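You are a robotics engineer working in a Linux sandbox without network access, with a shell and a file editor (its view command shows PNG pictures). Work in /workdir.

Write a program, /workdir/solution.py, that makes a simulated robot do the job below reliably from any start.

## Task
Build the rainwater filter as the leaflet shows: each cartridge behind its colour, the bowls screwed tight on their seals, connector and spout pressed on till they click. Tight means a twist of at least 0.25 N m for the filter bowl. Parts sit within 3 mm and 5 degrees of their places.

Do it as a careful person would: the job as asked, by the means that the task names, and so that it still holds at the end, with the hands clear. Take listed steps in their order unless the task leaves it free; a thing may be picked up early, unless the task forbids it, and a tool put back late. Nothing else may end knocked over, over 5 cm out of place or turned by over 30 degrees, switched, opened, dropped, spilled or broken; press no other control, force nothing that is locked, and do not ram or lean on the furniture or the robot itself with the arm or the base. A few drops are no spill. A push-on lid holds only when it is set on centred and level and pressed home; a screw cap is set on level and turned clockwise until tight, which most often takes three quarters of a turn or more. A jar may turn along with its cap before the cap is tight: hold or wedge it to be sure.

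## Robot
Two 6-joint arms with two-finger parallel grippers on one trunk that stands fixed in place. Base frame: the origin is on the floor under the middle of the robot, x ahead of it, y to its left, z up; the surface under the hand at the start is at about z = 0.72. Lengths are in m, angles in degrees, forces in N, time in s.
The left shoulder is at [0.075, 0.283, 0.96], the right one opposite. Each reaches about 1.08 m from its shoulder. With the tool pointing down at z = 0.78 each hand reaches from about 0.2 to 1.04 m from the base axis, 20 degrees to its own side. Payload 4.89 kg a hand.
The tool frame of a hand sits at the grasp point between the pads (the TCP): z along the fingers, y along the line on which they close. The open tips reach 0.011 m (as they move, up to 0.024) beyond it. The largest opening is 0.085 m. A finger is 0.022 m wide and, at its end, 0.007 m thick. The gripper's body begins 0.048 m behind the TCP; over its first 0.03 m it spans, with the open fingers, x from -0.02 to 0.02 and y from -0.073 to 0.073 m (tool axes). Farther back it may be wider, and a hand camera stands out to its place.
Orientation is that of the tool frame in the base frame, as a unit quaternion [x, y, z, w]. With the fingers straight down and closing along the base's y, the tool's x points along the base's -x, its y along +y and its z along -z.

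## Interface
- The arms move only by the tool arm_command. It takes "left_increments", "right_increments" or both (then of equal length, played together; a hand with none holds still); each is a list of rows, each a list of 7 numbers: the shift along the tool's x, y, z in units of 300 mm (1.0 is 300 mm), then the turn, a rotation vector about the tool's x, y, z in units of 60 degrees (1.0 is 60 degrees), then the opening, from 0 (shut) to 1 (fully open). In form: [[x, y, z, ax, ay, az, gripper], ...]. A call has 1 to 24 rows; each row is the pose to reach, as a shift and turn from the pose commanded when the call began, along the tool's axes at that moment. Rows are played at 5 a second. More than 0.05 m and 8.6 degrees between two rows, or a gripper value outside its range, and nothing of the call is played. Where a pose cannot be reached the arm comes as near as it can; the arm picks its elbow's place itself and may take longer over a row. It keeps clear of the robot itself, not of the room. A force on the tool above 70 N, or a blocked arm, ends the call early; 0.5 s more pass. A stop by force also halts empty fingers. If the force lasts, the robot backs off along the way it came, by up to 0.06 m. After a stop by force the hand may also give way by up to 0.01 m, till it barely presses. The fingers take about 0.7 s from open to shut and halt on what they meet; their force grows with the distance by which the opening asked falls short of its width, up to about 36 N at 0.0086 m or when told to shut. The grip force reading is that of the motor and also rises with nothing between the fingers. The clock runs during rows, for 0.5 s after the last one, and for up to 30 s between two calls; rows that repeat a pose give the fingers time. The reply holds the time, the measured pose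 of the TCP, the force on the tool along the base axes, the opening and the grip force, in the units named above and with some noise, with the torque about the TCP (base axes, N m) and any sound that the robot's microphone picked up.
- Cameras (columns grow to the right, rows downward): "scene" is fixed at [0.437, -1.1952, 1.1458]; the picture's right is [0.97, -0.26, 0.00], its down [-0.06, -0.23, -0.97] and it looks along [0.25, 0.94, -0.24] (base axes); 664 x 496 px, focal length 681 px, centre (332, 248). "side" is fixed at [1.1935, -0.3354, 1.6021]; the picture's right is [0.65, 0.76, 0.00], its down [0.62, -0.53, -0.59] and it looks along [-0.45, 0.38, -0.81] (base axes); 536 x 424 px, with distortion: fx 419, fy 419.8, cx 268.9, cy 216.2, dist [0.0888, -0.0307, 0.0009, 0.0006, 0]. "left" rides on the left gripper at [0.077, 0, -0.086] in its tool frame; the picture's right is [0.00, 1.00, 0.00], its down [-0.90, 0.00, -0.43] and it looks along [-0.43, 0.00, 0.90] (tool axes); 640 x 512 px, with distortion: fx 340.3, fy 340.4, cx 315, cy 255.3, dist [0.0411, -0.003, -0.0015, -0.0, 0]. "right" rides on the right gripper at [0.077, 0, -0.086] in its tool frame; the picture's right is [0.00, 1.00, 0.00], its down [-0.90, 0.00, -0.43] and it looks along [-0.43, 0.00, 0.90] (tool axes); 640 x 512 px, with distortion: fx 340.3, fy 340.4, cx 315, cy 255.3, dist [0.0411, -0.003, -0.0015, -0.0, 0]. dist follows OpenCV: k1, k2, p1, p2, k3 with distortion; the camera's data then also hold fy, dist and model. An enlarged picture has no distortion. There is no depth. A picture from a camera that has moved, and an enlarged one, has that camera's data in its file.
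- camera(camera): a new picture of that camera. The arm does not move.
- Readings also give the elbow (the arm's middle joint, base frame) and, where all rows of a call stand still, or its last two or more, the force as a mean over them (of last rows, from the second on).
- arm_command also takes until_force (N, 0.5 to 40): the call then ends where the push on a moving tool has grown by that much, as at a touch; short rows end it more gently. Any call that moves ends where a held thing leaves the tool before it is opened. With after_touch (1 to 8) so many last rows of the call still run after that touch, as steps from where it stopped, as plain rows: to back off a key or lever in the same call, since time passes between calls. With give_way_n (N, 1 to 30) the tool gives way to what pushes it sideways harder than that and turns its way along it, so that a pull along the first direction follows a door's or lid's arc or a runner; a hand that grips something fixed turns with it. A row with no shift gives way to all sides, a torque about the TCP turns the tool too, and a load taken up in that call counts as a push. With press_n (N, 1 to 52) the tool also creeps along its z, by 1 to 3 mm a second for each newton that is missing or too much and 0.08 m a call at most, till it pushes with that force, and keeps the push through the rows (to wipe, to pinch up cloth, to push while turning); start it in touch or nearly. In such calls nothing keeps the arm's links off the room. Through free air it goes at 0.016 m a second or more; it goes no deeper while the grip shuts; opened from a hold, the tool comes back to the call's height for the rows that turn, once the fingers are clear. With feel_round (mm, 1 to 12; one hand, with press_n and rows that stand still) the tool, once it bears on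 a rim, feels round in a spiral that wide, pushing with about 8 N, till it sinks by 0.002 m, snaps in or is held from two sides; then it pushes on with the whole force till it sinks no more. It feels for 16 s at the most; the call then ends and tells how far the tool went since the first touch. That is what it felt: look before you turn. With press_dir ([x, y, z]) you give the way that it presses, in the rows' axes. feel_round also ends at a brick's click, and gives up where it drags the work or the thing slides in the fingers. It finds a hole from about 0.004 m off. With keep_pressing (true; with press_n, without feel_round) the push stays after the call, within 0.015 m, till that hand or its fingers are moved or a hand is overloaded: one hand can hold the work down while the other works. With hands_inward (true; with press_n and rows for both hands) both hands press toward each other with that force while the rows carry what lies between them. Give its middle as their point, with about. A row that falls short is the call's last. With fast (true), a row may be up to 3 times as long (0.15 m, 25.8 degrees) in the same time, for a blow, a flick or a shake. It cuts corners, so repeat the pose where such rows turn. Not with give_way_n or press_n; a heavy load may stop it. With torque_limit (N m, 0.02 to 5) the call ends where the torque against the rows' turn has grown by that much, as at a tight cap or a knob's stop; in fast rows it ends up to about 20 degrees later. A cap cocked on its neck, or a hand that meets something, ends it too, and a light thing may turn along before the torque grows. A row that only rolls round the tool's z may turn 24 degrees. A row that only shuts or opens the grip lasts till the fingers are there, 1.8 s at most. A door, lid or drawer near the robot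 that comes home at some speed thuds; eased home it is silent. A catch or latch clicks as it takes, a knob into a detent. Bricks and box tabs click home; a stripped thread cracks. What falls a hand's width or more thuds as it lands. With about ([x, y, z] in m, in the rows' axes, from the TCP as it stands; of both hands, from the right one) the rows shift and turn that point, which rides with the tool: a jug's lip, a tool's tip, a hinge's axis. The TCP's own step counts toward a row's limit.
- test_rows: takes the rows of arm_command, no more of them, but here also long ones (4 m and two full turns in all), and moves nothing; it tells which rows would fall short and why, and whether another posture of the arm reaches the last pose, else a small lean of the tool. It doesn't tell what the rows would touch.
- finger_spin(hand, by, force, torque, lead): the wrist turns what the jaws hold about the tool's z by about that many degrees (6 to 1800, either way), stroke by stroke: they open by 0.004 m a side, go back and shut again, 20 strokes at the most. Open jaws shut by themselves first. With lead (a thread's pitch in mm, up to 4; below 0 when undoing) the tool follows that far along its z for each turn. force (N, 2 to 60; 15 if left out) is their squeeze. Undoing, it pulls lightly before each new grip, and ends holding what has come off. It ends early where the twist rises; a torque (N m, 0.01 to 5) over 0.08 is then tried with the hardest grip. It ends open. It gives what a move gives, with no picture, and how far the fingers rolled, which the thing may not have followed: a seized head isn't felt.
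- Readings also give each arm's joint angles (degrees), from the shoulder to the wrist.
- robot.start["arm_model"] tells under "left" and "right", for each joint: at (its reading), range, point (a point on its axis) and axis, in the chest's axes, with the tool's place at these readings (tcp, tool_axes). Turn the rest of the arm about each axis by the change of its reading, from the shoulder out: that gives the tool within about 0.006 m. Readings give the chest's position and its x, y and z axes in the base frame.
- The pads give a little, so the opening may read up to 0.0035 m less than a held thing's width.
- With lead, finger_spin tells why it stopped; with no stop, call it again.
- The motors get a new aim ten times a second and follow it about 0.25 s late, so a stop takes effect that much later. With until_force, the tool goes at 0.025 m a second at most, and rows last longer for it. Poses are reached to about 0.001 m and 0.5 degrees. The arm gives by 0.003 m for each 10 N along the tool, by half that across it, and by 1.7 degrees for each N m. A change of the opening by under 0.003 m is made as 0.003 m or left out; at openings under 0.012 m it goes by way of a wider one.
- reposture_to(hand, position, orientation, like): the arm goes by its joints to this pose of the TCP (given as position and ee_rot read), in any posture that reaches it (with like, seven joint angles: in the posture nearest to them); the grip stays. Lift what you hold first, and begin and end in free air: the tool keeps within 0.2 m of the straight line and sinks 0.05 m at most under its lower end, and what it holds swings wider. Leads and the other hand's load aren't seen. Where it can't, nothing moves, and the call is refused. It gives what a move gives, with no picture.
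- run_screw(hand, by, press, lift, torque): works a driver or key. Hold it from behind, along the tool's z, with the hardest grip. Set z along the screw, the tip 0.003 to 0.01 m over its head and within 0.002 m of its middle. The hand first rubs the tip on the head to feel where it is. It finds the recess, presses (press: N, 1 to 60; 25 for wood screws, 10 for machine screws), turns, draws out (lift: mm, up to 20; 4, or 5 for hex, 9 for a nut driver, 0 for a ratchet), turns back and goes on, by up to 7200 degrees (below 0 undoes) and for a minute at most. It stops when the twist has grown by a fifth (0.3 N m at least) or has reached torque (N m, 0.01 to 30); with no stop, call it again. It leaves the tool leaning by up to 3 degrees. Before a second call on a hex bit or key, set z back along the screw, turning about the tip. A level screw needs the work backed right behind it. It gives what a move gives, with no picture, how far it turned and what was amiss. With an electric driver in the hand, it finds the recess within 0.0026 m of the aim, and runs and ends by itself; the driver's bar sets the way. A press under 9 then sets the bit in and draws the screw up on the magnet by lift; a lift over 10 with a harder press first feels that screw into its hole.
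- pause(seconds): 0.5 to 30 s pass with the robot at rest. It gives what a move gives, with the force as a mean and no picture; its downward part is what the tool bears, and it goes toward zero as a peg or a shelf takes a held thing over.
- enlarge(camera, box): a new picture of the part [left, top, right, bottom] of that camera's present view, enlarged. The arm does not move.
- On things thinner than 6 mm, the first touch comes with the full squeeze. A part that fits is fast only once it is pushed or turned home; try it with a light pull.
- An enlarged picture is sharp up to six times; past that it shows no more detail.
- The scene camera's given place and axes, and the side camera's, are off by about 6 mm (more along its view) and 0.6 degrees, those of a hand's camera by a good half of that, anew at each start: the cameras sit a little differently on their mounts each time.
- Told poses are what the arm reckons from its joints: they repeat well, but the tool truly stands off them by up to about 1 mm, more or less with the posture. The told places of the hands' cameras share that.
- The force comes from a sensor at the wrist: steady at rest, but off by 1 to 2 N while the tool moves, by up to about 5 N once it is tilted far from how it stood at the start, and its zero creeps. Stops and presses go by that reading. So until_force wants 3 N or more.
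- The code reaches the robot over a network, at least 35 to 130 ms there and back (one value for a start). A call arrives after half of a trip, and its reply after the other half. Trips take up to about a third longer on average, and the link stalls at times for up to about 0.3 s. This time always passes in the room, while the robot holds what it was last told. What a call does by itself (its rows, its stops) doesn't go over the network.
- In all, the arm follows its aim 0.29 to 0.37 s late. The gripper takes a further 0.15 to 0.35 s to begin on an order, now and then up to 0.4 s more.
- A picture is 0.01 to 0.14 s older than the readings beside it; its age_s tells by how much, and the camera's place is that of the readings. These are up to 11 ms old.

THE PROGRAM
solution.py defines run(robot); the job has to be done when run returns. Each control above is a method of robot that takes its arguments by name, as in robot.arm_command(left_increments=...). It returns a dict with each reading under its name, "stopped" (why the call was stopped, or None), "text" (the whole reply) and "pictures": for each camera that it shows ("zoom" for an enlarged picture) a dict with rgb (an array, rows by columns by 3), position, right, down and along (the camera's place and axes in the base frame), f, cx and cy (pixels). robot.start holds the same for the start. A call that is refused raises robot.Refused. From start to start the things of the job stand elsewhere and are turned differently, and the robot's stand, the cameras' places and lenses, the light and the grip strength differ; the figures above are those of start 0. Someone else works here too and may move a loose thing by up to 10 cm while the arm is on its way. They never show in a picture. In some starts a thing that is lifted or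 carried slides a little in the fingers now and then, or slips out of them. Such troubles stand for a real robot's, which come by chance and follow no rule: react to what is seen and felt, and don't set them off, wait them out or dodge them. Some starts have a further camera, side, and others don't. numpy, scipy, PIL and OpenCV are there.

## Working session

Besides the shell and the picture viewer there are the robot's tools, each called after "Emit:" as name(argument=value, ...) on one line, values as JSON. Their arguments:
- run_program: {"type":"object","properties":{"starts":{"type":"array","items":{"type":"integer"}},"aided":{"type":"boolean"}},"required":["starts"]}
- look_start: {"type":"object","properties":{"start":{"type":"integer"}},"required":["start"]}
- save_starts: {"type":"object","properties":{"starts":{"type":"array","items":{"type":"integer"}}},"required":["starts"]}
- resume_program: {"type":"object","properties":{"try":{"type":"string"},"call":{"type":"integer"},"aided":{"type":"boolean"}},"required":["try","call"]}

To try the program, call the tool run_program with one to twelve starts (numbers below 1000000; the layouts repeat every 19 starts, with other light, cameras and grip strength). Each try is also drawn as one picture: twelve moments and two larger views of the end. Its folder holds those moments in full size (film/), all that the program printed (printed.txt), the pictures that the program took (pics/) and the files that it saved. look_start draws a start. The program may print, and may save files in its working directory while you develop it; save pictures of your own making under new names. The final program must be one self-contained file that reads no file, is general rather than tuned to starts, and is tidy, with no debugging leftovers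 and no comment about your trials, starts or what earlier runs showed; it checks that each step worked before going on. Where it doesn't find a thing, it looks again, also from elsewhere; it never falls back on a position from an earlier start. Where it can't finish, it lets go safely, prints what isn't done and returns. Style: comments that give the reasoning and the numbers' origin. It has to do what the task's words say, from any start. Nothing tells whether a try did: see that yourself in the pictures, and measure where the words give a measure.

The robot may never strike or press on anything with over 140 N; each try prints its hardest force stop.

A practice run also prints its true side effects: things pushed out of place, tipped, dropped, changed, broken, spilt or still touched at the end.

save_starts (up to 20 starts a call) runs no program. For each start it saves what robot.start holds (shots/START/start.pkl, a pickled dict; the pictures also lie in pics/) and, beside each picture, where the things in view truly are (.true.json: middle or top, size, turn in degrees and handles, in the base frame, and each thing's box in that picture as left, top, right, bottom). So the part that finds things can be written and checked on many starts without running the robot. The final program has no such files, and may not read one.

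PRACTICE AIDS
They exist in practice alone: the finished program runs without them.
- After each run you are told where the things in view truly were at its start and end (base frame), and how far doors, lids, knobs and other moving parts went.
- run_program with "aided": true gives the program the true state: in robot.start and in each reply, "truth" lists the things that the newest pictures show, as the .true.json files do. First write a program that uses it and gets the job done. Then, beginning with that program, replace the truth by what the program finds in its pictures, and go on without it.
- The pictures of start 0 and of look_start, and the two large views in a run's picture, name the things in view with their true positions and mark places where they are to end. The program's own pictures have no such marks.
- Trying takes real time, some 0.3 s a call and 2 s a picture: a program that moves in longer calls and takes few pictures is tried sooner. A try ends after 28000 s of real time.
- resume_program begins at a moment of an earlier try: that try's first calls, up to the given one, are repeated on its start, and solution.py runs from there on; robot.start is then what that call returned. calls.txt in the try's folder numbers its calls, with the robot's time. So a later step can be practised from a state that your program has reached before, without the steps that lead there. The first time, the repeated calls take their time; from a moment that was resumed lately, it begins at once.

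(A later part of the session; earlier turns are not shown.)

```bash
cd /workdir; cat src/e_see.py src/f_search.py src/g_hand.py
```

```text
# ---------------------------------------------------------------------------------------------
# Measuring a thing: its model's edges are laid onto the edges in the pictures
# ---------------------------------------------------------------------------------------------

PALETTE = np.array(list(PAINTS.values()))
CHROME, HAND, HOLE = (list(PAINTS).index(paint) for paint in ("chrome", "hand", "hole"))
WINDOW = np.arange(-4.5, 5)  # the steps across an edge at which model and picture are compared


def in_sight(scene, eye, points, slack=0.01):
    """The solids that lie in the cone from the eye round these points."""
    rays = unit(points - eye)
    middle = unit(rays.mean(0))
    toward = scene.frames[:, :3, 3] - eye
    distance = np.linalg.norm(toward, axis=1)
    size = np.arcsin(np.minimum(1, (np.linalg.norm(scene.halves, axis=1) + slack) / distance))
    return scene[np.arccos(np.clip(toward @ middle / distance, -1, 1)) < size + np.arccos(np.clip((rays @ middle).min(), -1, 1))]


def render(scene, eye, points):
    """Colour, distance and paint of what should be seen toward each point; behind all things lies the wood."""
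    rays = unit(points - eye)
    scene = in_sight(scene, eye, points)
    depth, solid, normal = scene.cast(eye, rays)
    hit = np.isfinite(depth)
    paint = np.r_[scene.paints, 0][np.where(hit, solid, -1)]
    up, side, red, blue, _ = PALETTE[paint].T
    lit = np.where(hit, np.clip(normal[:, 2], 0, 1), 1)
    # Chrome is bright where it mirrors the sky, and dull and wood-coloured where it mirrors the table.
    sky = (rays - 2 * (rays * normal).sum(1, keepdims=True) * normal)[:, 2]
    lit = np.where(paint == CHROME, np.interp(sky, [-1, 0.1, 0.45, 0.85], [-0.22, 0.13, 0.36, 1.07]), lit)
    hue = np.where(paint == CHROME, np.interp(sky, [-0.8, 0.5], [-0.3, 1]), 1)
    return np.stack([side + lit * (up - side), hue * red, hue * blue], -1), depth, paint


class Edges:
    """Short cuts across a shape's visible edges in one view, each matched with the picture at many offsets."""

    def __init__(self, shape, others, view, tolerance):
        distance = np.linalg.norm(shape.frames[:, :3, 3].mean(0) - view.eye)
        spacing = max(3 * distance / view.focal[0], shape.halves.max(1).sum() / 80, 1.5 * MM)
        points, tangents, radii = shape.outline(view.eye, spacing)
        scene = join(shape, others, view.screen)
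        distance = np.linalg.norm(points - view.eye, axis=1)
        seen = view.inside(view.project(points), 8) & (np.linalg.norm(np.cross(tangents, unit(points - view.eye)), axis=1) > 0.25)
        if seen.any():
            seen[seen] = render(scene, view.eye, points[seen])[1] > (distance - 4 * radii - 1.5 * MM)[seen]
        points, tangents, radii, distance = points[seen], tangents[seen], radii[seen], distance[seen]
        self.points, self.across = points, unit(np.cross(tangents, points - view.eye))
        self.steps = np.maximum(np.maximum(distance / view.focal[0], radii / 3), 0.25 * MM)
        reach = int(min(25, tolerance / np.median(self.steps) + 2)) if len(points) else 2
        self.offsets = np.arange(-reach, reach + 1)
        self.scores, self.clear = np.zeros((0, len(self.offsets))), np.zeros(0)
        if len(points):
            self._compare(scene, view)

    def _cuts(self, steps):
        return self.points[:, None] + (self.steps[:, None] * steps)[..., None] * self.across[:, None]

    def _compare(self, scene, view):
        colours, _, paints = render(scene, view.eye, self._cuts(WINDOW).reshape(-1, 3))
        expected = tones(colours).reshape(-1, len(WINDOW), 3) @ np.eye(3)
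        expected -= expected.mean(1, keepdims=True)
        contrast = np.sqrt((expected ** 2).sum((1, 2)) / len(WINDOW))
        keep = (contrast > 0.1) & (paints.reshape(-1, len(WINDOW)) != HAND).all(1)
        self.points, self.across, self.steps = self.points[keep], self.across[keep], self.steps[keep]
        expected, contrast = expected[keep], contrast[keep]
        seen = sample(view.tones, view.project(self._cuts(np.arange(WINDOW[0] + self.offsets[0], WINDOW[-1] + self.offsets[-1] + 1))))
        seen = np.lib.stride_tricks.sliding_window_view(seen, len(WINDOW), axis=1)
        seen = seen - seen.mean(-1, keepdims=True)
        # A correlation, damped where the picture has far less contrast than there should be: that is grain.
        self.scores = (np.einsum("nwc,nocw->no", expected, seen) / len(WINDOW) / contrast[:, None]
                       / np.sqrt((seen ** 2).mean(-1).sum(-1) + (0.3 * contrast[:, None]) ** 2))
        self.clear = np.minimum(contrast / 0.3, 1)

    def best(self, guess, spread):
        """For each cut the offset (m) and the score of the best match near the guess."""
        off = (self.offsets * self.steps[:, None] - guess[:, None]) / (spread + 1.5 * self.steps[:, None])
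        peak = np.pad((self.scores[:, 1:-1] >= self.scores[:, :-2]) & (self.scores[:, 1:-1] > self.scores[:, 2:]), [(0, 0), (1, 1)])
        rated = np.where(peak, np.maximum(self.scores, 0) * np.exp(-off ** 2 / 4), 0)
        each, index = np.arange(len(rated)), np.clip(rated.argmax(1), 1, len(self.offsets) - 2)
        before, at, after = (self.scores[each, index + k] for k in (-1, 0, 1))
        fraction = np.clip((after - before) / np.maximum(4 * at - 2 * before - 2 * after, 1e-6), -0.5, 0.5)
        return (self.offsets[index] + fraction) * self.steps, np.where(rated.max(1) > 0, at, 0)


def resemblance(shape, others, views, tolerance):
    """How well (0 to 1) a shape's edges show in the pictures as it stands: a quick test of many guesses."""
    found = [Edges(shape, others, view, tolerance) for view in views]
    return sum(e.best(0 * e.steps, tolerance)[1] @ e.clear for e in found) / (sum(e.clear.sum() for e in found) + 5)


def outlined(pipe, others, view):
    """How clearly both sides of a pipe lie on edges in a picture, whatever it mirrors and whatever is behind it."""
    points, tangents, radii = pipe.outline(view.eye, 2 * MM)
    offsets = radii[:, None, None] * [[-1], [1]] + np.array([-MM, MM])
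    seen = sample(view.tones, view.project(points[:, None, None] + offsets[..., None] * unit(np.cross(tangents, points - view.eye))[:, None, None]))
    steps = np.minimum(np.linalg.norm(seen[:, :, 0] - seen[:, :, 1], axis=-1), 0.5)
    return np.sqrt(steps.prod(1))[showing(others, view, points)].sum() / len(points)


def twists(frame, shifts, turns):
    """Ways in which a thing may be off: shifts (mm) along, and turns (degrees) about, a frame's axes."""
    axes = frame[:3, :3].T
    spins = axes * np.radians(turns)[:, None]
    return np.r_[np.c_[axes * np.array(shifts)[:, None] * MM, 0 * axes], np.c_[np.cross(frame[:3, 3], spins), spins]]


def fit(shape, T, freedom, others, views, tolerance):
    """Refines a pose that is good to about the tolerance. Gives it with the match's quality (0 to 1) and weight."""
    total = np.zeros(len(freedom))
    for spread in [tolerance / 2 ** k for k in range(5) if tolerance / 2 ** k > 1.4 * MM] + [MM]:
        found = [e for e in (Edges(shape.at(T), others, view, spread) for view in views) if len(e.points)]
        if not found:
            return T, 0, 0
        points, across, steps, clear = (np.concatenate([getattr(e, name) for e in found]) for name in ("points", "across", "steps", "clear"))
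        slopes = np.c_[across, np.cross(points, across)] @ freedom.T
        cuts = np.cumsum([len(e.points) for e in found])[:-1]
        lows = shape.at(T).lowest()
        rises = np.c_[np.broadcast_to(EZ, lows.shape), np.cross(lows, EZ)] @ freedom.T
        change = np.zeros(len(freedom))
        for share in (1, 0.7, 0.5, 0.35, 0.25):
            guess = slopes @ change
            offsets, scores = np.concatenate([e.best(g, share * spread) for e, g in zip(found, np.split(guess, cuts))], axis=1)
            # Neighbouring cuts share their errors, so each counts as good to 2 steps + 0.5 mm only.
            weights = clear * scores ** 3 / (2 * steps + 0.5 * MM) ** 2 / (1 + ((offsets - guess) / (share * spread + 0.7 * steps)) ** 2)
            # What would reach into the table is pulled back up to it.
            sunk = (lows[:, 2] + rises @ change < TABLE - MM) / (0.3 * MM) ** 2
            rows, weights, wanted = np.r_[slopes, rises], np.r_[weights, sunk], np.r_[offsets, TABLE - 1.1 * MM - lows[:, 2]]
            change = np.linalg.solve((rows.T * weights) @ rows + np.eye(len(freedom)), (rows.T * weights) @ wanted - total)
        total += change
        T = screwed(change @ freedom, T)
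    agree = scores * np.exp(-((offsets - slopes @ change) / (steps + 0.7 * MM)) ** 2 / 2)
    return T, np.average(agree, weights=clear), clear.sum()


def screwed(twist, T):
    """The pose after a small motion, given as the speed of the base frame's origin and a rotation vector."""
    position = T[:3, 3] + twist[:3] + np.cross(twist[3:], T[:3, 3])
    return pose(position, cv2.Rodrigues(twist[3:])[0] @ T[:3, :3])


# ---------------------------------------------------------------------------------------------
# Finding a thing: where do all the pictures show its colours, and not round about?
# ---------------------------------------------------------------------------------------------

def likeness(colours, paints):
    """How well (0 to 1) each colour fits one of the paints rather than the wood, in any shade and at any camera's saturation."""
    fits = []
    for up, side, red, blue, spread in PALETTE[[0, *np.unique(paints)]].astype(np.float32):
        shade = np.maximum(np.maximum(colours[..., 0] - up, side - colours[..., 0]) - 0.2, 0)
        scale = np.clip((colours[..., 1] * red + colours[..., 2] * blue) / (red ** 2 + blue ** 2 + 1e-6), 0.65, 1.25)
        miss = ((colours[..., 1] - scale * red) ** 2 + (colours[..., 2] - scale * blue) ** 2) / spread ** 2 + (shade / 0.2) ** 2
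        fits.append(np.exp(-miss / 2))
    best = np.max(fits[1:], axis=0)
    return 1.2 * best / (best + fits[0] + 0.2)


def evidence(view, paints, known):
    """An image of the likeness to the paints, and of where that tells nothing: on the hand and on known things of like paint."""
    alike = likeness(PALETTE[:, [0, 2, 3]], paints) > 0.3
    masks = join(view.screen, known[alike[known.paints] | (known.forms >= Shape.TUBE)])
    coarse = view.size // 8
    pixels = (grid(range(coarse[1]), range(coarse[0]))[:, ::-1] + 0.5) * view.size / coarse
    hidden = np.isfinite(masks.cast(view.eye, view.rays(pixels) @ view.T[:3, :3].T)[0]).reshape(coarse[::-1])
    free = (cv2.resize(np.float32(hidden), tuple(view.size)) < 0.05).astype(np.float32)
    return np.dstack([likeness(view.colours, paints) * free, free])


def candidates(shape, stances, known, views, centre, radius):
    """The likeliest poses within the radius, best first. Each stance is a pose at the origin, with its possible headings."""
    images = [evidence(view, shape.paints[shape.paints != HOLE], known) for view in views]
    cell = np.clip(np.sort(shape.halves, axis=1)[:, 1].max() / 6, 2.5 * MM, 8 * MM)
    size = np.linalg.norm(shape.skin(0.02), axis=1).max() + 6 * cell
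    side, patch = (cell * np.arange(-int(r / cell), int(r / cell) + 1) for r in (radius + size, size))
    cells, near = (np.stack([*np.meshgrid(a, a), np.zeros((len(a), len(a)))], -1) for a in (side, patch))
    cells[..., :2] += centre[:2]
    found = []
    for stance, headings in stances:
        heights = shape.at(stance).skin(0.01)[:, 2]
        count = int(min(4, np.ptp(heights) / 0.025 + 1))
        layers = np.quantile(heights, (np.arange(count) + 0.5) / count)
        hulls, kernels = [], []
        for z in layers:
            total = np.zeros(cells.shape[:2] + (2,), np.float32)
            for view, image in zip(views, images):
                uv = view.project(cells + z * EZ)
                total += sample(image, uv) * view.inside(uv)[..., None]
            hulls.append((total[..., 0] / (total[..., 1] + 0.3)) ** 2)  # squared, to favour what every view agrees on
            distance = shape.at(stance).distances(near.reshape(-1, 3) + z * EZ).min(0).reshape(near.shape[:2])
            kernels.append(np.float32(np.dstack([distance < cell / 3, (distance > 2 * cell) & (distance < 5 * cell)])))
        best, best_heading = np.full(cells.shape[:2], -1.0), np.zeros(cells.shape[:2])
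        for angle in headings:
            matrix = cv2.getRotationMatrix2D((len(patch) // 2,) * 2, -float(angle), 1)
            turned = (cv2.warpAffine(kernel, matrix, kernel.shape[:2]) for kernel in kernels)
            score = np.mean([cv2.filter2D(hull, -1, k[..., 0] / (k[..., 0].sum() + 1e-3) - k[..., 1] / (k[..., 1].sum() + 1e-3))
                             for hull, k in zip(hulls, turned)], axis=0)
            best_heading[score > best] = angle
            best = np.maximum(best, score)
        best[np.linalg.norm(cells[..., :2] - centre[:2], axis=-1) > radius] = -1
        for row, column in np.argwhere((best == cv2.dilate(best, np.ones((9, 9)))) & (best > 0.02)):
            found.append((best[row, column], pose(cells[row, column]) @ turn(EZ, best_heading[row, column]) @ stance))
    return sorted(found, key=lambda item: -item[0])


def showing(scene, view, points):
    """Which points are in the picture, with none of the scene or the fingers before them."""
    seen = view.inside(view.project(points), 6)
    if seen.any():
        depth = render(join(scene, view.screen), view.eye, points[seen])[1]
        seen[seen] = depth > np.linalg.norm(points[seen] - view.eye, axis=1) - 2 * MM
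    return seen


def agreement(shape, others, views):
    """How well (0 to 1) the pictures show a shape's paints where it should be seen, and how many points tell so."""
    points = shape.skin(0.008)[:300]
    paints = shape.paints[shape.paints != HOLE]
    values = np.concatenate([likeness(sample(view.colours, view.project(points)), paints)[showing(join(shape, others), view, points)]
                             for view in views])
    usual = 0.6 if CHROME in paints else 1  # chrome mirrors the wood over much of its surface
    return min(1, values.sum() / max(len(values), 1) / usual), len(values)


# ---------------------------------------------------------------------------------------------
# One arm with its gripper and camera
# ---------------------------------------------------------------------------------------------

def paced(path, step, degrees=7.5):
    """Rows along a dense path, within the limits of 50 mm and 8.6 degrees a row, with a gentle start and end."""
    distances, angles = gap(path[:-1], path[1:])
    progress = np.r_[0, np.cumsum(np.maximum(distances / step, angles / degrees))]
    count = max(1, int(np.ceil(progress[-1])))
    shares = np.r_[np.arange(count) + 0.5, count] / count if count > 2 else np.arange(1, count + 1) / count
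    return path[np.r_[np.searchsorted(progress, shares[:-1] * progress[-1]), -1].astype(int)]


def straight(A, B):
    return blend(A, B, np.linspace(0, 1, 300))


class Hand:
    """Rows are relative to the commanded pose, which no reply tells: aim keeps track of it."""

    def __init__(self, robot, side):
        self.robot, self.side, self.reply = robot, side, robot.start
        self.arm = Linkage(robot.start["arm_model"][side], np.array(robot.start["chest position"]))
        self.aim, self.opening = self.measured, self.width
        # Drawn in, high up and turned outward, an arm is out of the other's way. It turns forward before
        # it reaches out, where it would otherwise sweep too far to the side.
        outward = np.sign(self.arm.foot[1])
        planes = outward * np.maximum([30, 4], outward * self.arm.angles(self.aim)[0])
        self.parked, self.ready = pose(self.arm.foot + spin(EZ, planes) @ [0.33, self.arm.offset, 0.19], pointing(planes, 10))
        self.mount = inverse(self.measured) @ View(robot.start["pictures"][side]).T
        self.fix, self.tint = np.eye(4), None
        self.load, self.hold = None, None  # the thing in the fingers, and its pose in the tool's frame
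        self.rests = 0  # how often the arm has come to rest since its aim was last lost
        self.sounds = ""

    def reading(self, name):
        return np.array(self.reply[f"{self.side}_{name}"])

    @property
    def measured(self):
        return pose(self.reading("position"), Rotation.from_quat(self.reading("ee_rot")).as_matrix())

    @property
    def width(self):
        return float(self.reading("width"))

    def play(self, poses, opening=None, **options):
        """Plays poses as rows. Tells whether a touch or a twist, as asked for in the options, ended them."""
        self.opening = self.opening if opening is None else opening
        for chunk in np.array_split(poses, -(-len(poses) // 24)):
            steps = inverse(self.aim) @ chunk
            turns = Rotation.from_matrix(steps[:, :3, :3]).as_rotvec(degrees=True)
            for before, vector in zip(turns, turns[1:]):
                if before @ vector < -90 ** 2:  # past half a turn the vector must grow on, not flip
                    vector -= 360 * unit(vector)
            rows = np.c_[steps[:, :3, 3] / 0.3, turns / 60, np.full(len(chunk), min(self.opening / 0.085, 1))]
            try:
                self.reply = self.robot.arm_command(**{f"{self.side}_increments": rows.tolist()}, **options)
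            except self.robot.Refused as refusal:
                raise Trouble(f"a move was refused: {refusal}")
            stopped = self.reply["stopped"] or ""
            distance, angle = gap(chunk[-1], self.measured)
            astray = (distance > 0.015 or angle > 5) and "press_n" not in options  # more than the arm's lag explains
            self.aim, self.rests = (self.measured, 0) if stopped or astray or "press_n" in options else (chunk[-1], self.rests)
            self.sounds += "".join(line for line in self.reply["text"].splitlines() if "heard" in line)
            if self.load:
                self.load.T = self.measured @ self.hold
                if self.width < 2.5 * MM or "left the tool" in stopped:
                    self.load.lose()
                    self.load = None
                    raise Trouble("it slipped out of the fingers")
            if "asked" in stopped:
                return True
            if stopped or astray:
                raise Trouble(stopped or "the arm fell short")
        return False

    def settle(self, rows, opening=None):
        """Plays rows that end in free air and waits for the arm. It stops some 0.4 mm off, differently each time:
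        the mean over its last stops tells the commanded pose best."""
        self.play(np.r_[rows, rows[[-1, -1]]], opening)
        self.rests += 1
        self.aim = blend(self.aim, self.measured, [1 / min(self.rests, 4)])[0]

    def line(self, T, opening=None, step=0.025):
        self.settle(paced(straight(self.aim, T), step), opening)

    def feel(self, T, force=4, step=4 * MM):
        """Goes straight to a pose, slowly. Tells whether it touched something first."""
        rows = paced(straight(self.aim, T), step, 2)
        return self.play(np.r_[rows, rows[[-1]]], until_force=force)

    def press(self, force, rows):
        """Pushes straight down, however the tool stands. The arm gives way by about 0.5 mm a newton, and its
        commanded pose would stay that much too deep: so the push is eased off again."""
        for newtons, count in ((force, rows), (1, 5)):
            self.play(self.aim[None].repeat(count, 0), press_n=newtons, press_dir=(-self.aim[2, :3]).tolist())

    def grip(self, opening):
        self.play(self.aim[None], opening)
        self.play(self.aim[None])  # the fingers begin up to 0.75 s late

    def snap(self, centre=None, radius=None):
        """A picture, or an enlarged one of a ball in view."""
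        tool = self.measured
        if centre is None:
            picture = self.robot.camera(camera=self.side)["pictures"][self.side]
        else:
            lens = View(self.robot.start["pictures"][self.side])
            lens.T = tool @ self.mount
            half = lens.size / lens.size[1] * lens.focal * radius / np.linalg.norm(centre - lens.eye)
            corners = np.clip(np.clip(lens.project(centre), half, lens.size - half) + [-half, half], 0, lens.size)
            picture = self.robot.enlarge(camera=self.side, box=corners.astype(int).ravel().tolist())["pictures"]["zoom"]
        view = View(picture, gripper_shape(self.width).at(tool))
        # The picture's axes are told more finely than the tool's, but its place has an error of its own:
        # so the camera is hung on the tool's position, which is what the fingers go by.
        view.T[:3, 3] = tool[:3, 3] + view.T[:3, :3] @ self.mount[:3, :3].T @ self.mount[:3, 3]
        view.T, view.side = view.T @ self.fix, self.side
        if self.tint is not None:
            view.balance(self.tint)
        return view
```

```bash
cd /workdir; cat src/h_plan.py; sed -n 1,170p src/i_bench.py
```

```text
# ---------------------------------------------------------------------------------------------
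# Keeping clear
# ---------------------------------------------------------------------------------------------

AMPLE = 0.02  # clearances are not measured beyond this


class Body:
    """Points on something that moves, each with the margin that it needs, grouped in cells for a quick first check."""

    def __init__(self, points, margins):
        cells, index = np.unique(np.round(points / 0.025), axis=0, return_inverse=True)
        self.points, self.margins, self.centres, self.index = points, margins, cells * 0.025, index.ravel()

    def clearance(self, T, scene, bare=False):
        close = scene.distances(carry(T, self.centres)) < 0.03 + AMPLE  # half a cell's diagonal and the largest margin
        near = close.any(0)[self.index]
        distances = scene[close.any(1)].distances(carry(T, self.points[near])) - (0 if bare else self.margins[near])
        return distances.min(initial=AMPLE)


@functools.cache
def hand_body(millimetres):
    """The gripper at an opening, with its camera. The fingertips may come to 0.5 mm of things, its back to 8 mm."""
    shape = join(gripper_shape(millimetres * MM), box([30, 104], [-20, 20], [-122, -97], "hand"), box([68, 104], [-20, 20], [-97, -76], "hand"))
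    fine, coarse = shape.skin(4 * MM), shape.skin(9 * MM)
    points = np.r_[fine[fine[:, 2] > -0.015], coarse[coarse[:, 2] <= -0.015]]
    return Body(points, np.interp((tip_reach(millimetres * MM) - points[:, 2]) / MM, [0, 20, 70, 120], [0.5, 1.5, 4, 8]) * MM)


@functools.cache
def part_body(kind):
    points = SHAPES[kind].skin(6 * MM)
    return Body(points, np.full(len(points), MM))


class Room:
    """What one hand has to keep clear of. A railing, 0.3 m higher than the table, runs 0.15 m or more beyond the things
    on the left, with a tall post on it beside the table. So the arm keeps within that distance of the ground that it
    knows, except to the right, and except over the railing's height where it is drawn in to its shoulder."""

    def __init__(self, hand, scene, ground):
        right = unit(np.cross(ground.mean(0), EZ))
        self.hand, self.scene, self.fence = hand, scene, ConvexHull(np.r_[ground, ground + 0.4 * right][:, :2]).equations

    def clearance(self, poses, opening, load=None, leeway=0):
        """For each pose how far the arm, the hand and a load (its kind and hold) stay from things, beyond their margins.
        Leeway moves the bound on the left outward."""
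        arm, body = self.hand.arm, hand_body(round(opening / MM))
        poses = np.reshape(poses, (-1, 4, 4))
        places = arm.joints(arm.angles(poses))[0]
        # Balls of 70 mm cover the forearm and the wrist's housings.
        balls = np.concatenate([places[:, 2:], places[:, 1:2] + np.array([[0.4], [0.6], [0.8]]) * (places[:, 2:3] - places[:, 1:2]),
                                backed(poses, 0.18)[:, None, :3, 3]], axis=1)
        result = self.scene.distances(balls.reshape(-1, 3)).min(0).reshape(len(poses), -1).min(1) - 0.07
        points = np.concatenate([balls, carry(poses, body.centres)], axis=1)
        allowed = np.repeat([0.095, 0.13], [balls.shape[1], len(body.centres)]) + leeway  # less the forearm's radius, or a cell's
        inside = allowed - (points[..., :2] @ self.fence[:, :2].T + self.fence[:, 2]).max(-1)
        drawn_in = np.minimum(points[..., 2] - TABLE - 0.33, 0.45 - np.linalg.norm((points - arm.foot)[..., :2], axis=-1))
        result = np.minimum(result, np.maximum(inside, drawn_in).min(1))
        for i, T in enumerate(poses):
            result[i] = min(result[i], body.clearance(T, self.scene), part_body(load[0]).clearance(T @ load[1], self.scene) if load else AMPLE)
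        return result

    def raised(self, T, height):
        """The pose at no less than this height if it can be, moved toward or away from the shoulder as far as reach demands."""
        outward = unit((T[:3, 3] - self.hand.arm.foot) * [1, 1, 0])
        shifts = np.array(sorted(np.arange(-0.2, 0.1, 0.01), key=abs))[:, None] * outward + max(0, height - T[2, 3]) * EZ
        poses = shifted(T, shifts)
        return next(iter(poses[(self.hand.arm.slack(poses) > 2) & (height > T[2, 3])]), T)

    def route(self, goal, opening, load, lowest):
        """The lowest clear way, as legs: up, across by the joints (which keeps within their ranges) and down."""
        arm, start = self.hand.arm, self.hand.aim

        def across(A, B):
            a, b = arm.angles(A), arm.angles(B)
            path = arm.joints(a + np.linspace(0, 1, 900)[:, None] * (b - a))[1]
            return np.r_[A[None], path[1:-1], B[None]]

        ends = self.clearance([start, goal], opening, load) - MM
        for detour, height in itertools.product((False, True), np.arange(lowest, TABLE + 0.5, 0.04)):
            A, B = self.raised(start, height), self.raised(goal, height)
            stops = [A, self.raised(self.hand.ready, height), B] if detour else [A, B]
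            legs = [straight(start, A), *map(across, stops, stops[1:]), straight(B, goal)]
            samples = [paced(leg, 0.015, 5) for leg in legs]
            # The arm cuts corners, so it needs room; near its ends, and straight over them, the way may be tight.
            slopes = np.repeat([0.02, *[0.12] * (len(legs) - 2), 0.02], [len(leg) for leg in samples])
            samples = np.concatenate(samples)
            needed = np.minimum(0.75 * AMPLE, np.min([min(end, 0) + slopes * gap(T, samples)[0] for end, T in zip(ends, (start, goal))], axis=0))
            order = np.argsort(np.arange(len(samples)) % 7, kind="stable")  # a way that is blocked then fails early
            if arm.slack(samples).min() > min(0, arm.slack(start)) - 2 and all(
                    self.clearance(samples[i], opening, load, 1.5 * AMPLE)[0] >= needed[i] for i in order):
                return [leg for leg in legs if max(gap(leg[0], leg[-1]) / np.array([MM / 5, 0.1])) > 1] or legs[:1]
        raise Trouble("there is no clear way")


# ---------------------------------------------------------------------------------------------
# Ways to take hold of a part
# ---------------------------------------------------------------------------------------------

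# The tool's pose in the part's frame; the fingers' distance on the part and before; how much deeper than planned
# they may go if nothing stops them; and a cost, on a scale of degrees.
Grip = namedtuple("Grip", "T width opening spare cost")
ROUND = np.arange(0, 360, 15)


def grips_at(place, width, opening, azimuths, leans, bites, cost=0):
    """Grips on a round piece that runs along the place's z. A bite is how far (mm) the tips reach past the place."""
    return [Grip(backed(place @ pose(rotation=pointing(azimuth, lean)), tip_reach(width * MM) - bite * MM),
                 width * MM, opening * MM, min(bites[0] - bite, 2.5) * MM, cost + 1.5 * (bites[0] - bite))
            for azimuth, lean, bite in itertools.product(azimuths, leans, bites)]


@functools.cache
def grips(kind):
    at = lambda height: pose([0, 0, height * MM])
    slight, steep = (0, 8, -8, 16, -16, 24, -24, 32, -32), (45, -45, -60, -75, -90)
    # A round part that has fallen over can also be taken across its body, in order to lay it another way.
    across = lambda height, width: grips_at(at(height), width, width + 14, ROUND, (90, -90, 65, -65, 115, -115), (7,), 40)
    if kind == "seal":
        # By its wall, so that it stays round; flat pads on the curved wall stand 7 mm apart, 26.3 mm from its middle.
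        # The wall is low: a leaning pad has to reach deep, or one of its corners would miss it.
        return [grip for azimuth in ROUND for lean in slight[:7] for grip in
                grips_at(turn(EZ, azimuth) @ pose([0, 26.3 * MM, 2.3 * MM]), 7, 15, (0, 180), [lean], (4, 1.6)[:1 + (abs(lean) < 10)], 2 * abs(lean))]
    if kind == "bowl":
        return grips_at(at(107), 58, 72, ROUND, slight, (9,)) + grips_at(at(90), 56, 72, ROUND, steep, (9,), 10) + across(35, 56)
    if kind == "connector":
        # By the barb, with the tips just over the nut: that shoulder then takes the push, which friction would not.
        return (grips_at(at(48), 12, 28, ROUND, slight, (6, 4, 2)) + grips_at(at(53.5), 12, 28, ROUND, steep + (55, -55), (7,), 20)
                + across(12, 30))
    if kind == "spout":
        # From above with the arch between the fingers, or from the side as it lies. The arch hides the socket from a
        # camera on its side. Grips on the arch or the socket only serve to pull it out of a tight spot.
        sides = [side + off for side in (90, 270) for off in (0, -12, 12, -24, 24)]
        arch = SHAPES["spout"].frames[-8:-1]
        return ([grip for height in (72, 78, 84) for azimuth in (0, 180) for grip in
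                 grips_at(at(height), 9, 24, [azimuth], slight, (9,), azimuth / 12)]
                + [grip for height in (42, 47, 53, 62, 72, 82, 92) for grip in
                   grips_at(at(height), 9, 22, sides, (35, 45, 55, 75, 90, *steep[1:]), (7, 4, 1.5), height / 10)]
                + [grip for height in (53, 72, 92) for grip in grips_at(at(height), 9, 15, sides, (90, -90), (4, 1.5), 20)]
                + grips_at(at(16), 22, 36, sides, (75, 90, -75, -90), (7, 4), 20)
                + [grip for place in arch for grip in grips_at(place, 11, 22, ROUND[::6], (90, -90), (5, 3.5), 30)])
    return grips_at(at(86), 39, 56, ROUND, slight, (13,)) + grips_at(at(75), 39, 56, ROUND, steep, (11,), 10) + across(50, 39)


@functools.cache
def sound(kind, index, pressed):
    """Whether the shut hand meets the part with its pads alone; for a push, also whether it catches on the
    part within 12 mm of sliding, as the pads hold 16 to 22 N only."""
    grip = grips(kind)[index]
    body = hand_body(round(grip.width / MM) + 2)
    return body.clearance(grip.T, SHAPES[kind], bare=True) > -0.3 * MM and (
        not pressed or body.clearance(shifted(grip.T, -0.012 * EZ), SHAPES[kind], bare=True) < -0.5 * MM)


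# ---------------------------------------------------------------------------------------------
# What is known of the table, and how it is kept up to date
# ---------------------------------------------------------------------------------------------

# Large and plain things come first, since what has been found explains away its share of the pictures.
INVENTORY = ("base", "leaflet", "seal", "seal", "seal", "rest", "bowl", "bowl", "bowl",
             "blue cartridge", "black cartridge", "white cartridge", "connector", "stand", "spout")
AIDS = ("leaflet", "rest", "stand")  # these only matter as obstacles
# Heights (mm) at which a thing may stand level: first where it is set out, then where it may land on the base or in its place.
LEVELS = {"seal": (13, 0, 29.5), "bowl": (0, 29, 44), "connector": (0, 29, 46), "spout": (12, 0, 29, 36.5),
          **{f"{colour} cartridge": (0, 29, 48) for colour in ("white", "blue", "black")}}
FOUND, GONE = 0.34, 0.22  # a thing rates 0.4 to 0.8 where it is, and a false match under 0.3


class Thing:
    def __init__(self, kind):
        self.kind, self.T = kind, None
        self.sure = False  # whether it is still where it was last seen
        self.missed = False  # whether it has yet to be looked for
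        self.seat = None  # its pose on the base, once it sits there
        self.views = []  # the last close pictures of it where it now is
        self.turned = 0  # how far a bowl has been screwed on
        self.clicked = False

    def lose(self):
        self.sure, self.missed, self.views = False, True, []

    @property
    def poses(self):
        """A cartridge is the same at both ends, so one that has fallen over may be stood up either way."""
        either = "cartridge" in self.kind and tilt_of(self.T) > 45
        return [self.T, self.T @ pose(0.0995 * EZ, spin(EX, 180))][:1 + either]

    @property
    def shape(self):
        return SHAPES[self.kind].at(self.T)

    @property
    def middle(self):
        return carry(self.T, part_body(self.kind).points).mean(0)


def raised_by(millimetres, rotation=np.eye(3)):
    return pose((TABLE + millimetres * MM) * EZ, rotation)


def lying(kind, side=1):
    """On either side, the spout lies on the rim of its socket and the top of its arch; other parts lie level."""
    return raised_by(13.4, spin(EX, side * 94)) if kind == "spout" else raised_by(SHAPES[kind].halves[0, 0] / MM, spin(EX, 90))


def stances(kind, facing):
    """The ways in which a thing can rest, each with the headings to try: first those as it is set out,
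    then those of a part that has fallen. A lying spout may be propped up at either end. The two ends
    of the base look alike, so it is taken to face the way nearest to that in which it faced before."""
    half, step = {"base": (90, 4), "rest": (90, 4), "leaflet": (180, 5), "spout": (180, 8)}.get(kind, (1, 2))
    headings = facing + np.arange(-half, half, step)
    level = [(raised_by(height), headings) for height in LEVELS.get(kind, (0,))]
    if kind in ("base", "seal", *AIDS):
        return [level]
    if kind == "spout":
        propped = [raised_by(height, spin(EX, side * slope)) for side in (-1, 1) for height, slope in ((27, 100), (10, 76))]
        return [[(T, headings) for T in (lying(kind, -1), lying(kind), *propped)], level]
    return [level[:1], level[1:], [(lying(kind), np.arange(0, 360, 12))]]


def best_views(kind, T, others, views):
    """The four pictures that show most of a thing from closest by."""
    points = carry(T, part_body(kind).points[:60])
    return sorted(views, key=lambda view: -showing(others, view, points).mean() ** 2 / np.linalg.norm(points.mean(0) - view.eye))[:4]


def refine(kind, T, others, views, tolerance, shape=None):
    """The fitted pose and its rating. A thing is taken to rest flat, unless a free pose fits clearly better."""
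    shape, results = shape or SHAPES[kind], []
    middle = pose(carry(T, part_body(kind).points).mean(0))
    if kind == "spout" and tilt_of(T) > 45:
        flat, axis = lying(kind, np.sign(T[2, 1])), 2
    else:
        flat, axis = min(map(raised_by, LEVELS.get(kind, (0,))), key=lambda level: abs(level[2, 3] - T[2, 3])), 0
    flat = pose([*T[:2, 3], 0]) @ turn(EZ, heading(T[:3, axis]) - heading(flat[:3, axis])) @ flat
    if gap(flat, T)[0] < 6 * MM and gap(flat, T)[1] < 15:
        swivel = 5 * (kind in ("base", "spout", "rest", "leaflet"))
        # The base's height is left a little free, since the arm's own height is only good to 1 mm.
        found, quality, _ = fit(shape, flat, twists(middle, (10, 10, 0.7 * (kind == "base")), (0, 0, swivel)), others, views, tolerance)
        results.append((quality + 0.07, quality, found))
    if not results or kind == "seal" or axis:
        found, quality, _ = fit(shape, T, twists(middle, (10, 10, 6), (10, 10, 10 * (kind == "spout" or tilt_of(T) > 45))),
                                others, views, tolerance)
        results.append((quality * (not results or gap(found, results[0][2])[1] > 3), quality, found))
    _, quality, T = max(results, key=lambda result: result[0])
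    return T, quality * np.sqrt(agreement(shape.at(T), others, views)[0])


class Bench:
    """The two hands and all things on the table."""

    def __init__(self, robot):
        self.hands = [Hand(robot, side) for side in HANDS]
        self.hand = None  # the one at work; the other is parked
        self.things = [Thing(kind) for kind in INVENTORY]
        self.base, self.stand = self.things[0], self.things[-2]
        self.starts = np.array([hand.aim[:3, 3] for hand in self.hands])
        self.ground = np.zeros((0, 3))  # the corners of the area in which things have been seen: there the table is sure to be

    def able(self):
        """The hands whose cameras can be trusted, the one at work first."""
        return sorted((hand for hand in self.hands if hand.tint is not None), key=lambda hand: hand is not self.hand)

    def scene(self, *without):
        known = (thing for thing in self.things if (thing if thing.seat is None else self.base).sure and thing not in without)
        return join(SHAPES["seal"][:0], *(thing.shape for thing in known))

    def laden(self, thing):
        """A thing's shape in its own frame; that of the base includes what sits on it."""
        return join(SHAPES[thing.kind], *(SHAPES[part.kind].at(part.seat) for part in self.things if part.seat is not None and thing is self.base))

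    def room(self, hand, *without):
        feet = np.array([each.arm.foot for each in self.hands])
        x, y, z = feet[0] / MM
        # The table, the robot's cross-beam 160 mm under its shoulders, the shoulders and the other arm.
        solids = [box([-2000, 2000], [-2000, 2000], [600, TABLE / MM], "wood"),
                  box([x - 120, x + 120], [-y - 140, y + 140], [z - 220, z - 160], "hand"),
                  *(rod(foot / MM - 160 * EZ, foot / MM + 70 * EZ, 150, "hand") for foot in feet)]
        for other in self.hands:
            if other is not hand:
                waiting = other.aim if self.hand in (None, hand) else other.parked
                joints = np.r_[other.arm.joints(other.arm.angles(waiting))[0], [waiting[:3, 3]]] / MM
                solids += [rod(a, b, 170, "hand") for a, b in zip(joints, joints[1:])]
        # What could not be found again still counts as an obstacle where it was last seen.
        solids += [self.laden(thing).at(thing.T) for thing in self.things
                   if not (thing.sure or thing.missed or thing.T is None or thing in without)]
        return Room(hand, join(self.scene(hand.load, *without), *solids), np.r_[self.ground, self.starts, feet])

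    # Getting about

    def travel(self, hand, goal, opening=None):
        if self.hand not in (None, hand):
            self.park()
        self.hand = hand
        opening = hand.opening if opening is None else opening
        room, load = self.room(hand), hand.load and (hand.load.kind, hand.hold)
        width = hand.width if hand.load else opening
        if opening != hand.opening and room.clearance(hand.aim, width)[0] < AMPLE / 2:  # the fingers need room to move
            self.travel(hand, room.raised(hand.aim, hand.aim[2, 3] + 0.08))
        # An empty hand passes over the tallest part (133 mm) in case one has been moved; a load stays low in case it slips.
        # While something is astray, both pass over the built filter's height (170 mm); a load hangs down by up to 120 mm.
        if any(thing.missed for thing in self.things) or not self.base.sure:
            lowest = 0.2 + 0.12 * bool(load)
        else:
            lowest = 0.18 * (not load and gap(hand.aim, goal)[0] > 0.15)
        legs = room.route(goal, width, load, TABLE + lowest)
        hand.settle(np.concatenate([paced(leg, 0.03 if load else 0.04) for leg in legs]), opening)

    def park(self):
        self.travel(self.hand, self.hand.parked)

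    def look(self, centre, distance, toward=None, lean=0):
        """A picture of a place from a distance, by the hand that gets nearest to the wanted bearing and lean."""
        choices = []
        for hand in self.able():
            bearing = heading(centre - hand.arm.foot) if toward is None else toward
            options = grid(bearing + ROUND, (-20, -10, 0, 10, 20, 30, 40), (1, 1.3))
            axes = pointing(options[:, 0], options[:, 1])
            poses = pose(centre - (axes @ (hand.mount[:3, 3] + distance * options[:, 2:] * hand.mount[:3, 2])[..., None])[..., 0], axes)
            costs = abs(wrap(options[:, 0] - bearing)) + abs(options[:, 1] - lean) + 40 * options[:, 2] + 30 * (hand is not self.hand)
            room = self.room(hand)
            choices += [(cost, room, T) for cost, T, slack in zip(costs, poses, hand.arm.slack(poses)) if slack > 3]
```

```bash
cd /workdir; sed -n 171,340p src/i_bench.py
```

```text
        for _, room, T in sorted(choices, key=lambda choice: choice[0]):
            if room.clearance(T, 0.085)[0] > 0.9 * AMPLE:
                self.travel(room.hand, T, 0.085)
                return room.hand.snap()
        raise Trouble("no hand can look there")

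    # Finding things

    def survey(self):
        """Each hand calibrates its camera over the spot where it started; those pictures also show the table."""
        views = []
        self.hand = self.hands[1]
        for hand, spot in zip(self.hands, 0.8 * self.starts + 0.2 * self.starts[::-1]):
            own = []
            # Rolls and leans of the tool make a fault in the camera's mount show as a shift of the grain.
            for roll, lean, height in ((-85, 0, 0.3), (0, 0, 0.3), (85, 0, 0.3), (30, 25, 0.3), (-30, -15, 0.38), (0, 15, 0.46)):
                low = pose([*spot[:2], TABLE], pointing(heading(spot) + roll, lean))
                with suppress(Trouble):
                    self.travel(hand, self.room(hand).raised(low, TABLE + height), 0.085)
                    own.append(hand.snap())
            fix, tint, matches = calibrate(own, spot + 0.08 * unit(spot * [1, 1, 0]))
            if matches < 100:
                print(f"the {hand.side} camera could not be calibrated, so that hand rests")
                continue
            hand.fix, hand.tint = fix, tint
            for view in own:
                view.balance(tint)
            views += own
        middle = self.starts.mean(0) * [1, 1, 0]
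        middle += 0.15 * unit(middle) + TABLE * EZ
        across = np.cross(EZ, unit(middle * [1, 1, 0]))
        for offset in (None, -0.25, 0.25, 0, -0.4, 0.4):
            with suppress(Trouble):
                views += [] if offset is None else [self.look(middle + offset * across, 0.5)]
            for thing in self.things[:-1]:
                if not thing.sure:
                    self.find(thing, views, middle, 0.7)
            if all(thing.sure for thing in self.things[:-1]):
                break
        # Chrome is hard to make out from afar: the spout is sought from close by, beginning at its stand.
        spout = self.things[-1]
        spout.T = pose(self.stand.middle if self.stand.sure else middle)
        spout.lose()

    def guesses(self, thing, views, centre, radius, fallen):
        """Lists of poses worth fitting, one for each way of resting. The spout may stand on its stand, facing any way;
        the seal rest, of wood like the table, is likely to be under the row of seals."""
        shape, others, stand = self.laden(thing), self.scene(thing), self.stand
        if thing.kind == "spout" and stand.sure:
            upright = stand.T @ pose([0, 0, 0.012]) @ turn(EZ, np.arange(0, 360, 8))
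            best = best_views("spout", upright[0], others, views)
            yield sorted(upright, key=lambda T: -resemblance(shape[STEM:].at(T), others, best, 3 * MM))[:2]
        seals = np.array([seal.T[:3, 3] for seal in self.things if seal.kind == "seal" and seal.sure])
        if thing.kind == "rest" and len(seals) == 3:
            row = max(itertools.combinations(seals, 2), key=lambda pair: np.linalg.norm(pair[0] - pair[1]))
            yield [pose([*seals.mean(0)[:2], TABLE], spin(EZ, heading(row[0] - row[1])))]
        for ways in stances(thing.kind, 0 if thing.T is None else heading(thing.T[:3, 0]))[:None if fallen else 1]:
            yield [T for _, T in candidates(shape, ways, others, views, centre, radius)[:40]]

    def find(self, thing, views, centre, radius, fallen=False, least=FOUND):
        """Seeks a thing in pictures, among the things that are known."""
        kind, others = thing.kind, self.scene(thing)
        twins = [other.T for other in self.things if other.sure and other is not thing and other.kind == kind]

        def possible(T, share, slack):
            """Whether it would touch the table or some other thing there, without being inside one."""
            points = carry(T, part_body(kind).points[:400])
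            distances = np.minimum(others.distances(points).min(0, initial=1), points[:, 2] - TABLE)
            return distances.min() < slack and (distances < -3 * MM).mean() < share and all(gap(T, twin)[0] > 0.02 for twin in twins)

        for guesses in self.guesses(thing, views, centre, radius, fallen):
            results = []
            for T in [T for T in guesses if possible(T, 0.3, 0.02)][:8 if kind == "spout" else 3]:
                best = best_views(kind, T, others, views)
                T, rating = refine(kind, T, others, best, 0.012, self.laden(thing))
                # A seal rests on the seal rest, which is only sought after it.
                if rating > least and possible(T, 0.1, 0.02 if kind == "seal" else 4 * MM) and agreement(self.laden(thing).at(T), others, best)[1] > 80:
                    results.append((rating, T, best))
            if results:
                _, T, best = max(results, key=lambda result: result[0])
                self.update(thing, T)
                thing.sure, thing.missed, thing.views = True, False, best[:2]
                ground = np.r_[self.ground, carry(T, part_body(kind).points)]
                self.ground = ground[ConvexHull(ground[:, :2]).vertices]
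                return True
        return False

    def seek(self, thing):
        """Looks for a thing round where it was last, from more and more sides, then farther off."""
        middle = np.r_[self.ground, self.starts].mean(0)
        centre = (middle if thing.T is None else thing.T[:3, 3]) * [1, 1, 0] + TABLE * EZ
        bearing, views = heading(centre), []
        for turned, distance, share in ((-45, 0.3, 0), (45, 0.3, 0), (0, 0.4, 0), (90, 0.3, 0), (-90, 0.3, 0), (0, 0.55, 0.5), (0, 0.6, 1)):
            place = centre + share * (middle - centre) * [1, 1, 0]
            views.append(self.look(place, distance, bearing + turned))
            least = FOUND + 0.05 * max(0, 5 - len(views))  # a doubtful match is worth another look
            if len(views) > 1 and self.find(thing, views, place, distance - 0.1, len(views) > 2, least):
                return
        raise Trouble(f"the {thing.kind} is not to be seen")

    def catch_up(self):
        """Finds again whatever is no longer where it was."""
        for thing in self.things:
            if thing.missed:
                try:
                    self.seek(thing)
                except Trouble as trouble:
                    print(trouble)
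                    thing.missed = False

    # Measuring things

    def update(self, thing, T):
        thing.T = T
        for part in self.things:
            if part.seat is not None and thing is self.base:
                part.T = T @ part.seat

    def measure(self, thing, view):
        """Brings a thing's pose up to date, together with its last pictures if it has not moved since."""
        others = self.scene(thing)
        if agreement(thing.shape, others, [view])[1] < 6:  # it is hidden, so this picture tells nothing
            return
        # A wide search may settle on a neighbouring edge, and a narrow one misses a shift: the better match wins.
        T, rating = max((refine(thing.kind, thing.T, others, [view], tolerance) for tolerance in (2 * MM, 6 * MM)), key=lambda result: result[1])
        if rating < GONE:
            thing.lose()
            raise Trouble(f"the {thing.kind} is not where it was")
        still = gap(T, thing.T)[0] < 4 * MM
        thing.views = [old for old in thing.views[:2] if still and old.side == view.side]
        thing.views.insert(0, view)
        self.update(thing, refine(thing.kind, T, others, thing.views, 2 * MM)[0] if len(thing.views) > 1 else T)

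    def review(self, view, *without):
        """Someone else may move things: those in plain view are checked."""
        for thing in self.things:
            if thing.sure and thing.seat is None and thing not in without:
                others, points = self.scene(thing), carry(thing.T, part_body(thing.kind).points[:200])
                if showing(others, view, points).mean() > 0.8 and refine(thing.kind, thing.T, others, [view], 5 * MM)[1] < GONE:
                    thing.lose()
        if any(thing.missed for thing in self.things):
            raise Trouble("something has been moved")

    def read_labels(self):
        """The colours before the necks, from the inlet on. Seen from the labels' side the inlet is on the left."""
        base, colours = self.base, {"white": "white", "blue": "navy", "black": "black"}
        patch = grid(np.linspace(-28, 28, 15), [-50], np.linspace(9, 22, 5)) * MM
        ends = [base.T, base.T @ turn(EZ, 180)]
        ends.sort(key=lambda T: -T[:3, 1] @ T[:3, 3])  # the side toward the robot first
        for T in ends * 2:
            view = self.look(carry(T, patch).mean(0), 0.3, heading(T[:3, 1]), 20)
            before = base.T
            self.measure(base, view)
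            T = base.T @ inverse(before) @ T
            points = [carry(T, patch + x * MM * EX) for x in NECKS]
            seen = [sample(view.colours, view.project(p))[showing(self.scene(), view, p)] for p in points]
            shares = [{name: likeness(c, [list(PAINTS).index(paint)]).sum() / (len(c) + 5) for name, paint in colours.items()} for c in seen]
            order = max(itertools.permutations(colours), key=lambda order: sum(share[name] for share, name in zip(shares, order)))
            if all(share[name] > 0.3 for share, name in zip(shares, order) if name != "white"):
                self.update(base, T)
                return order
        raise Trouble("the labels on the base can't be read")
```

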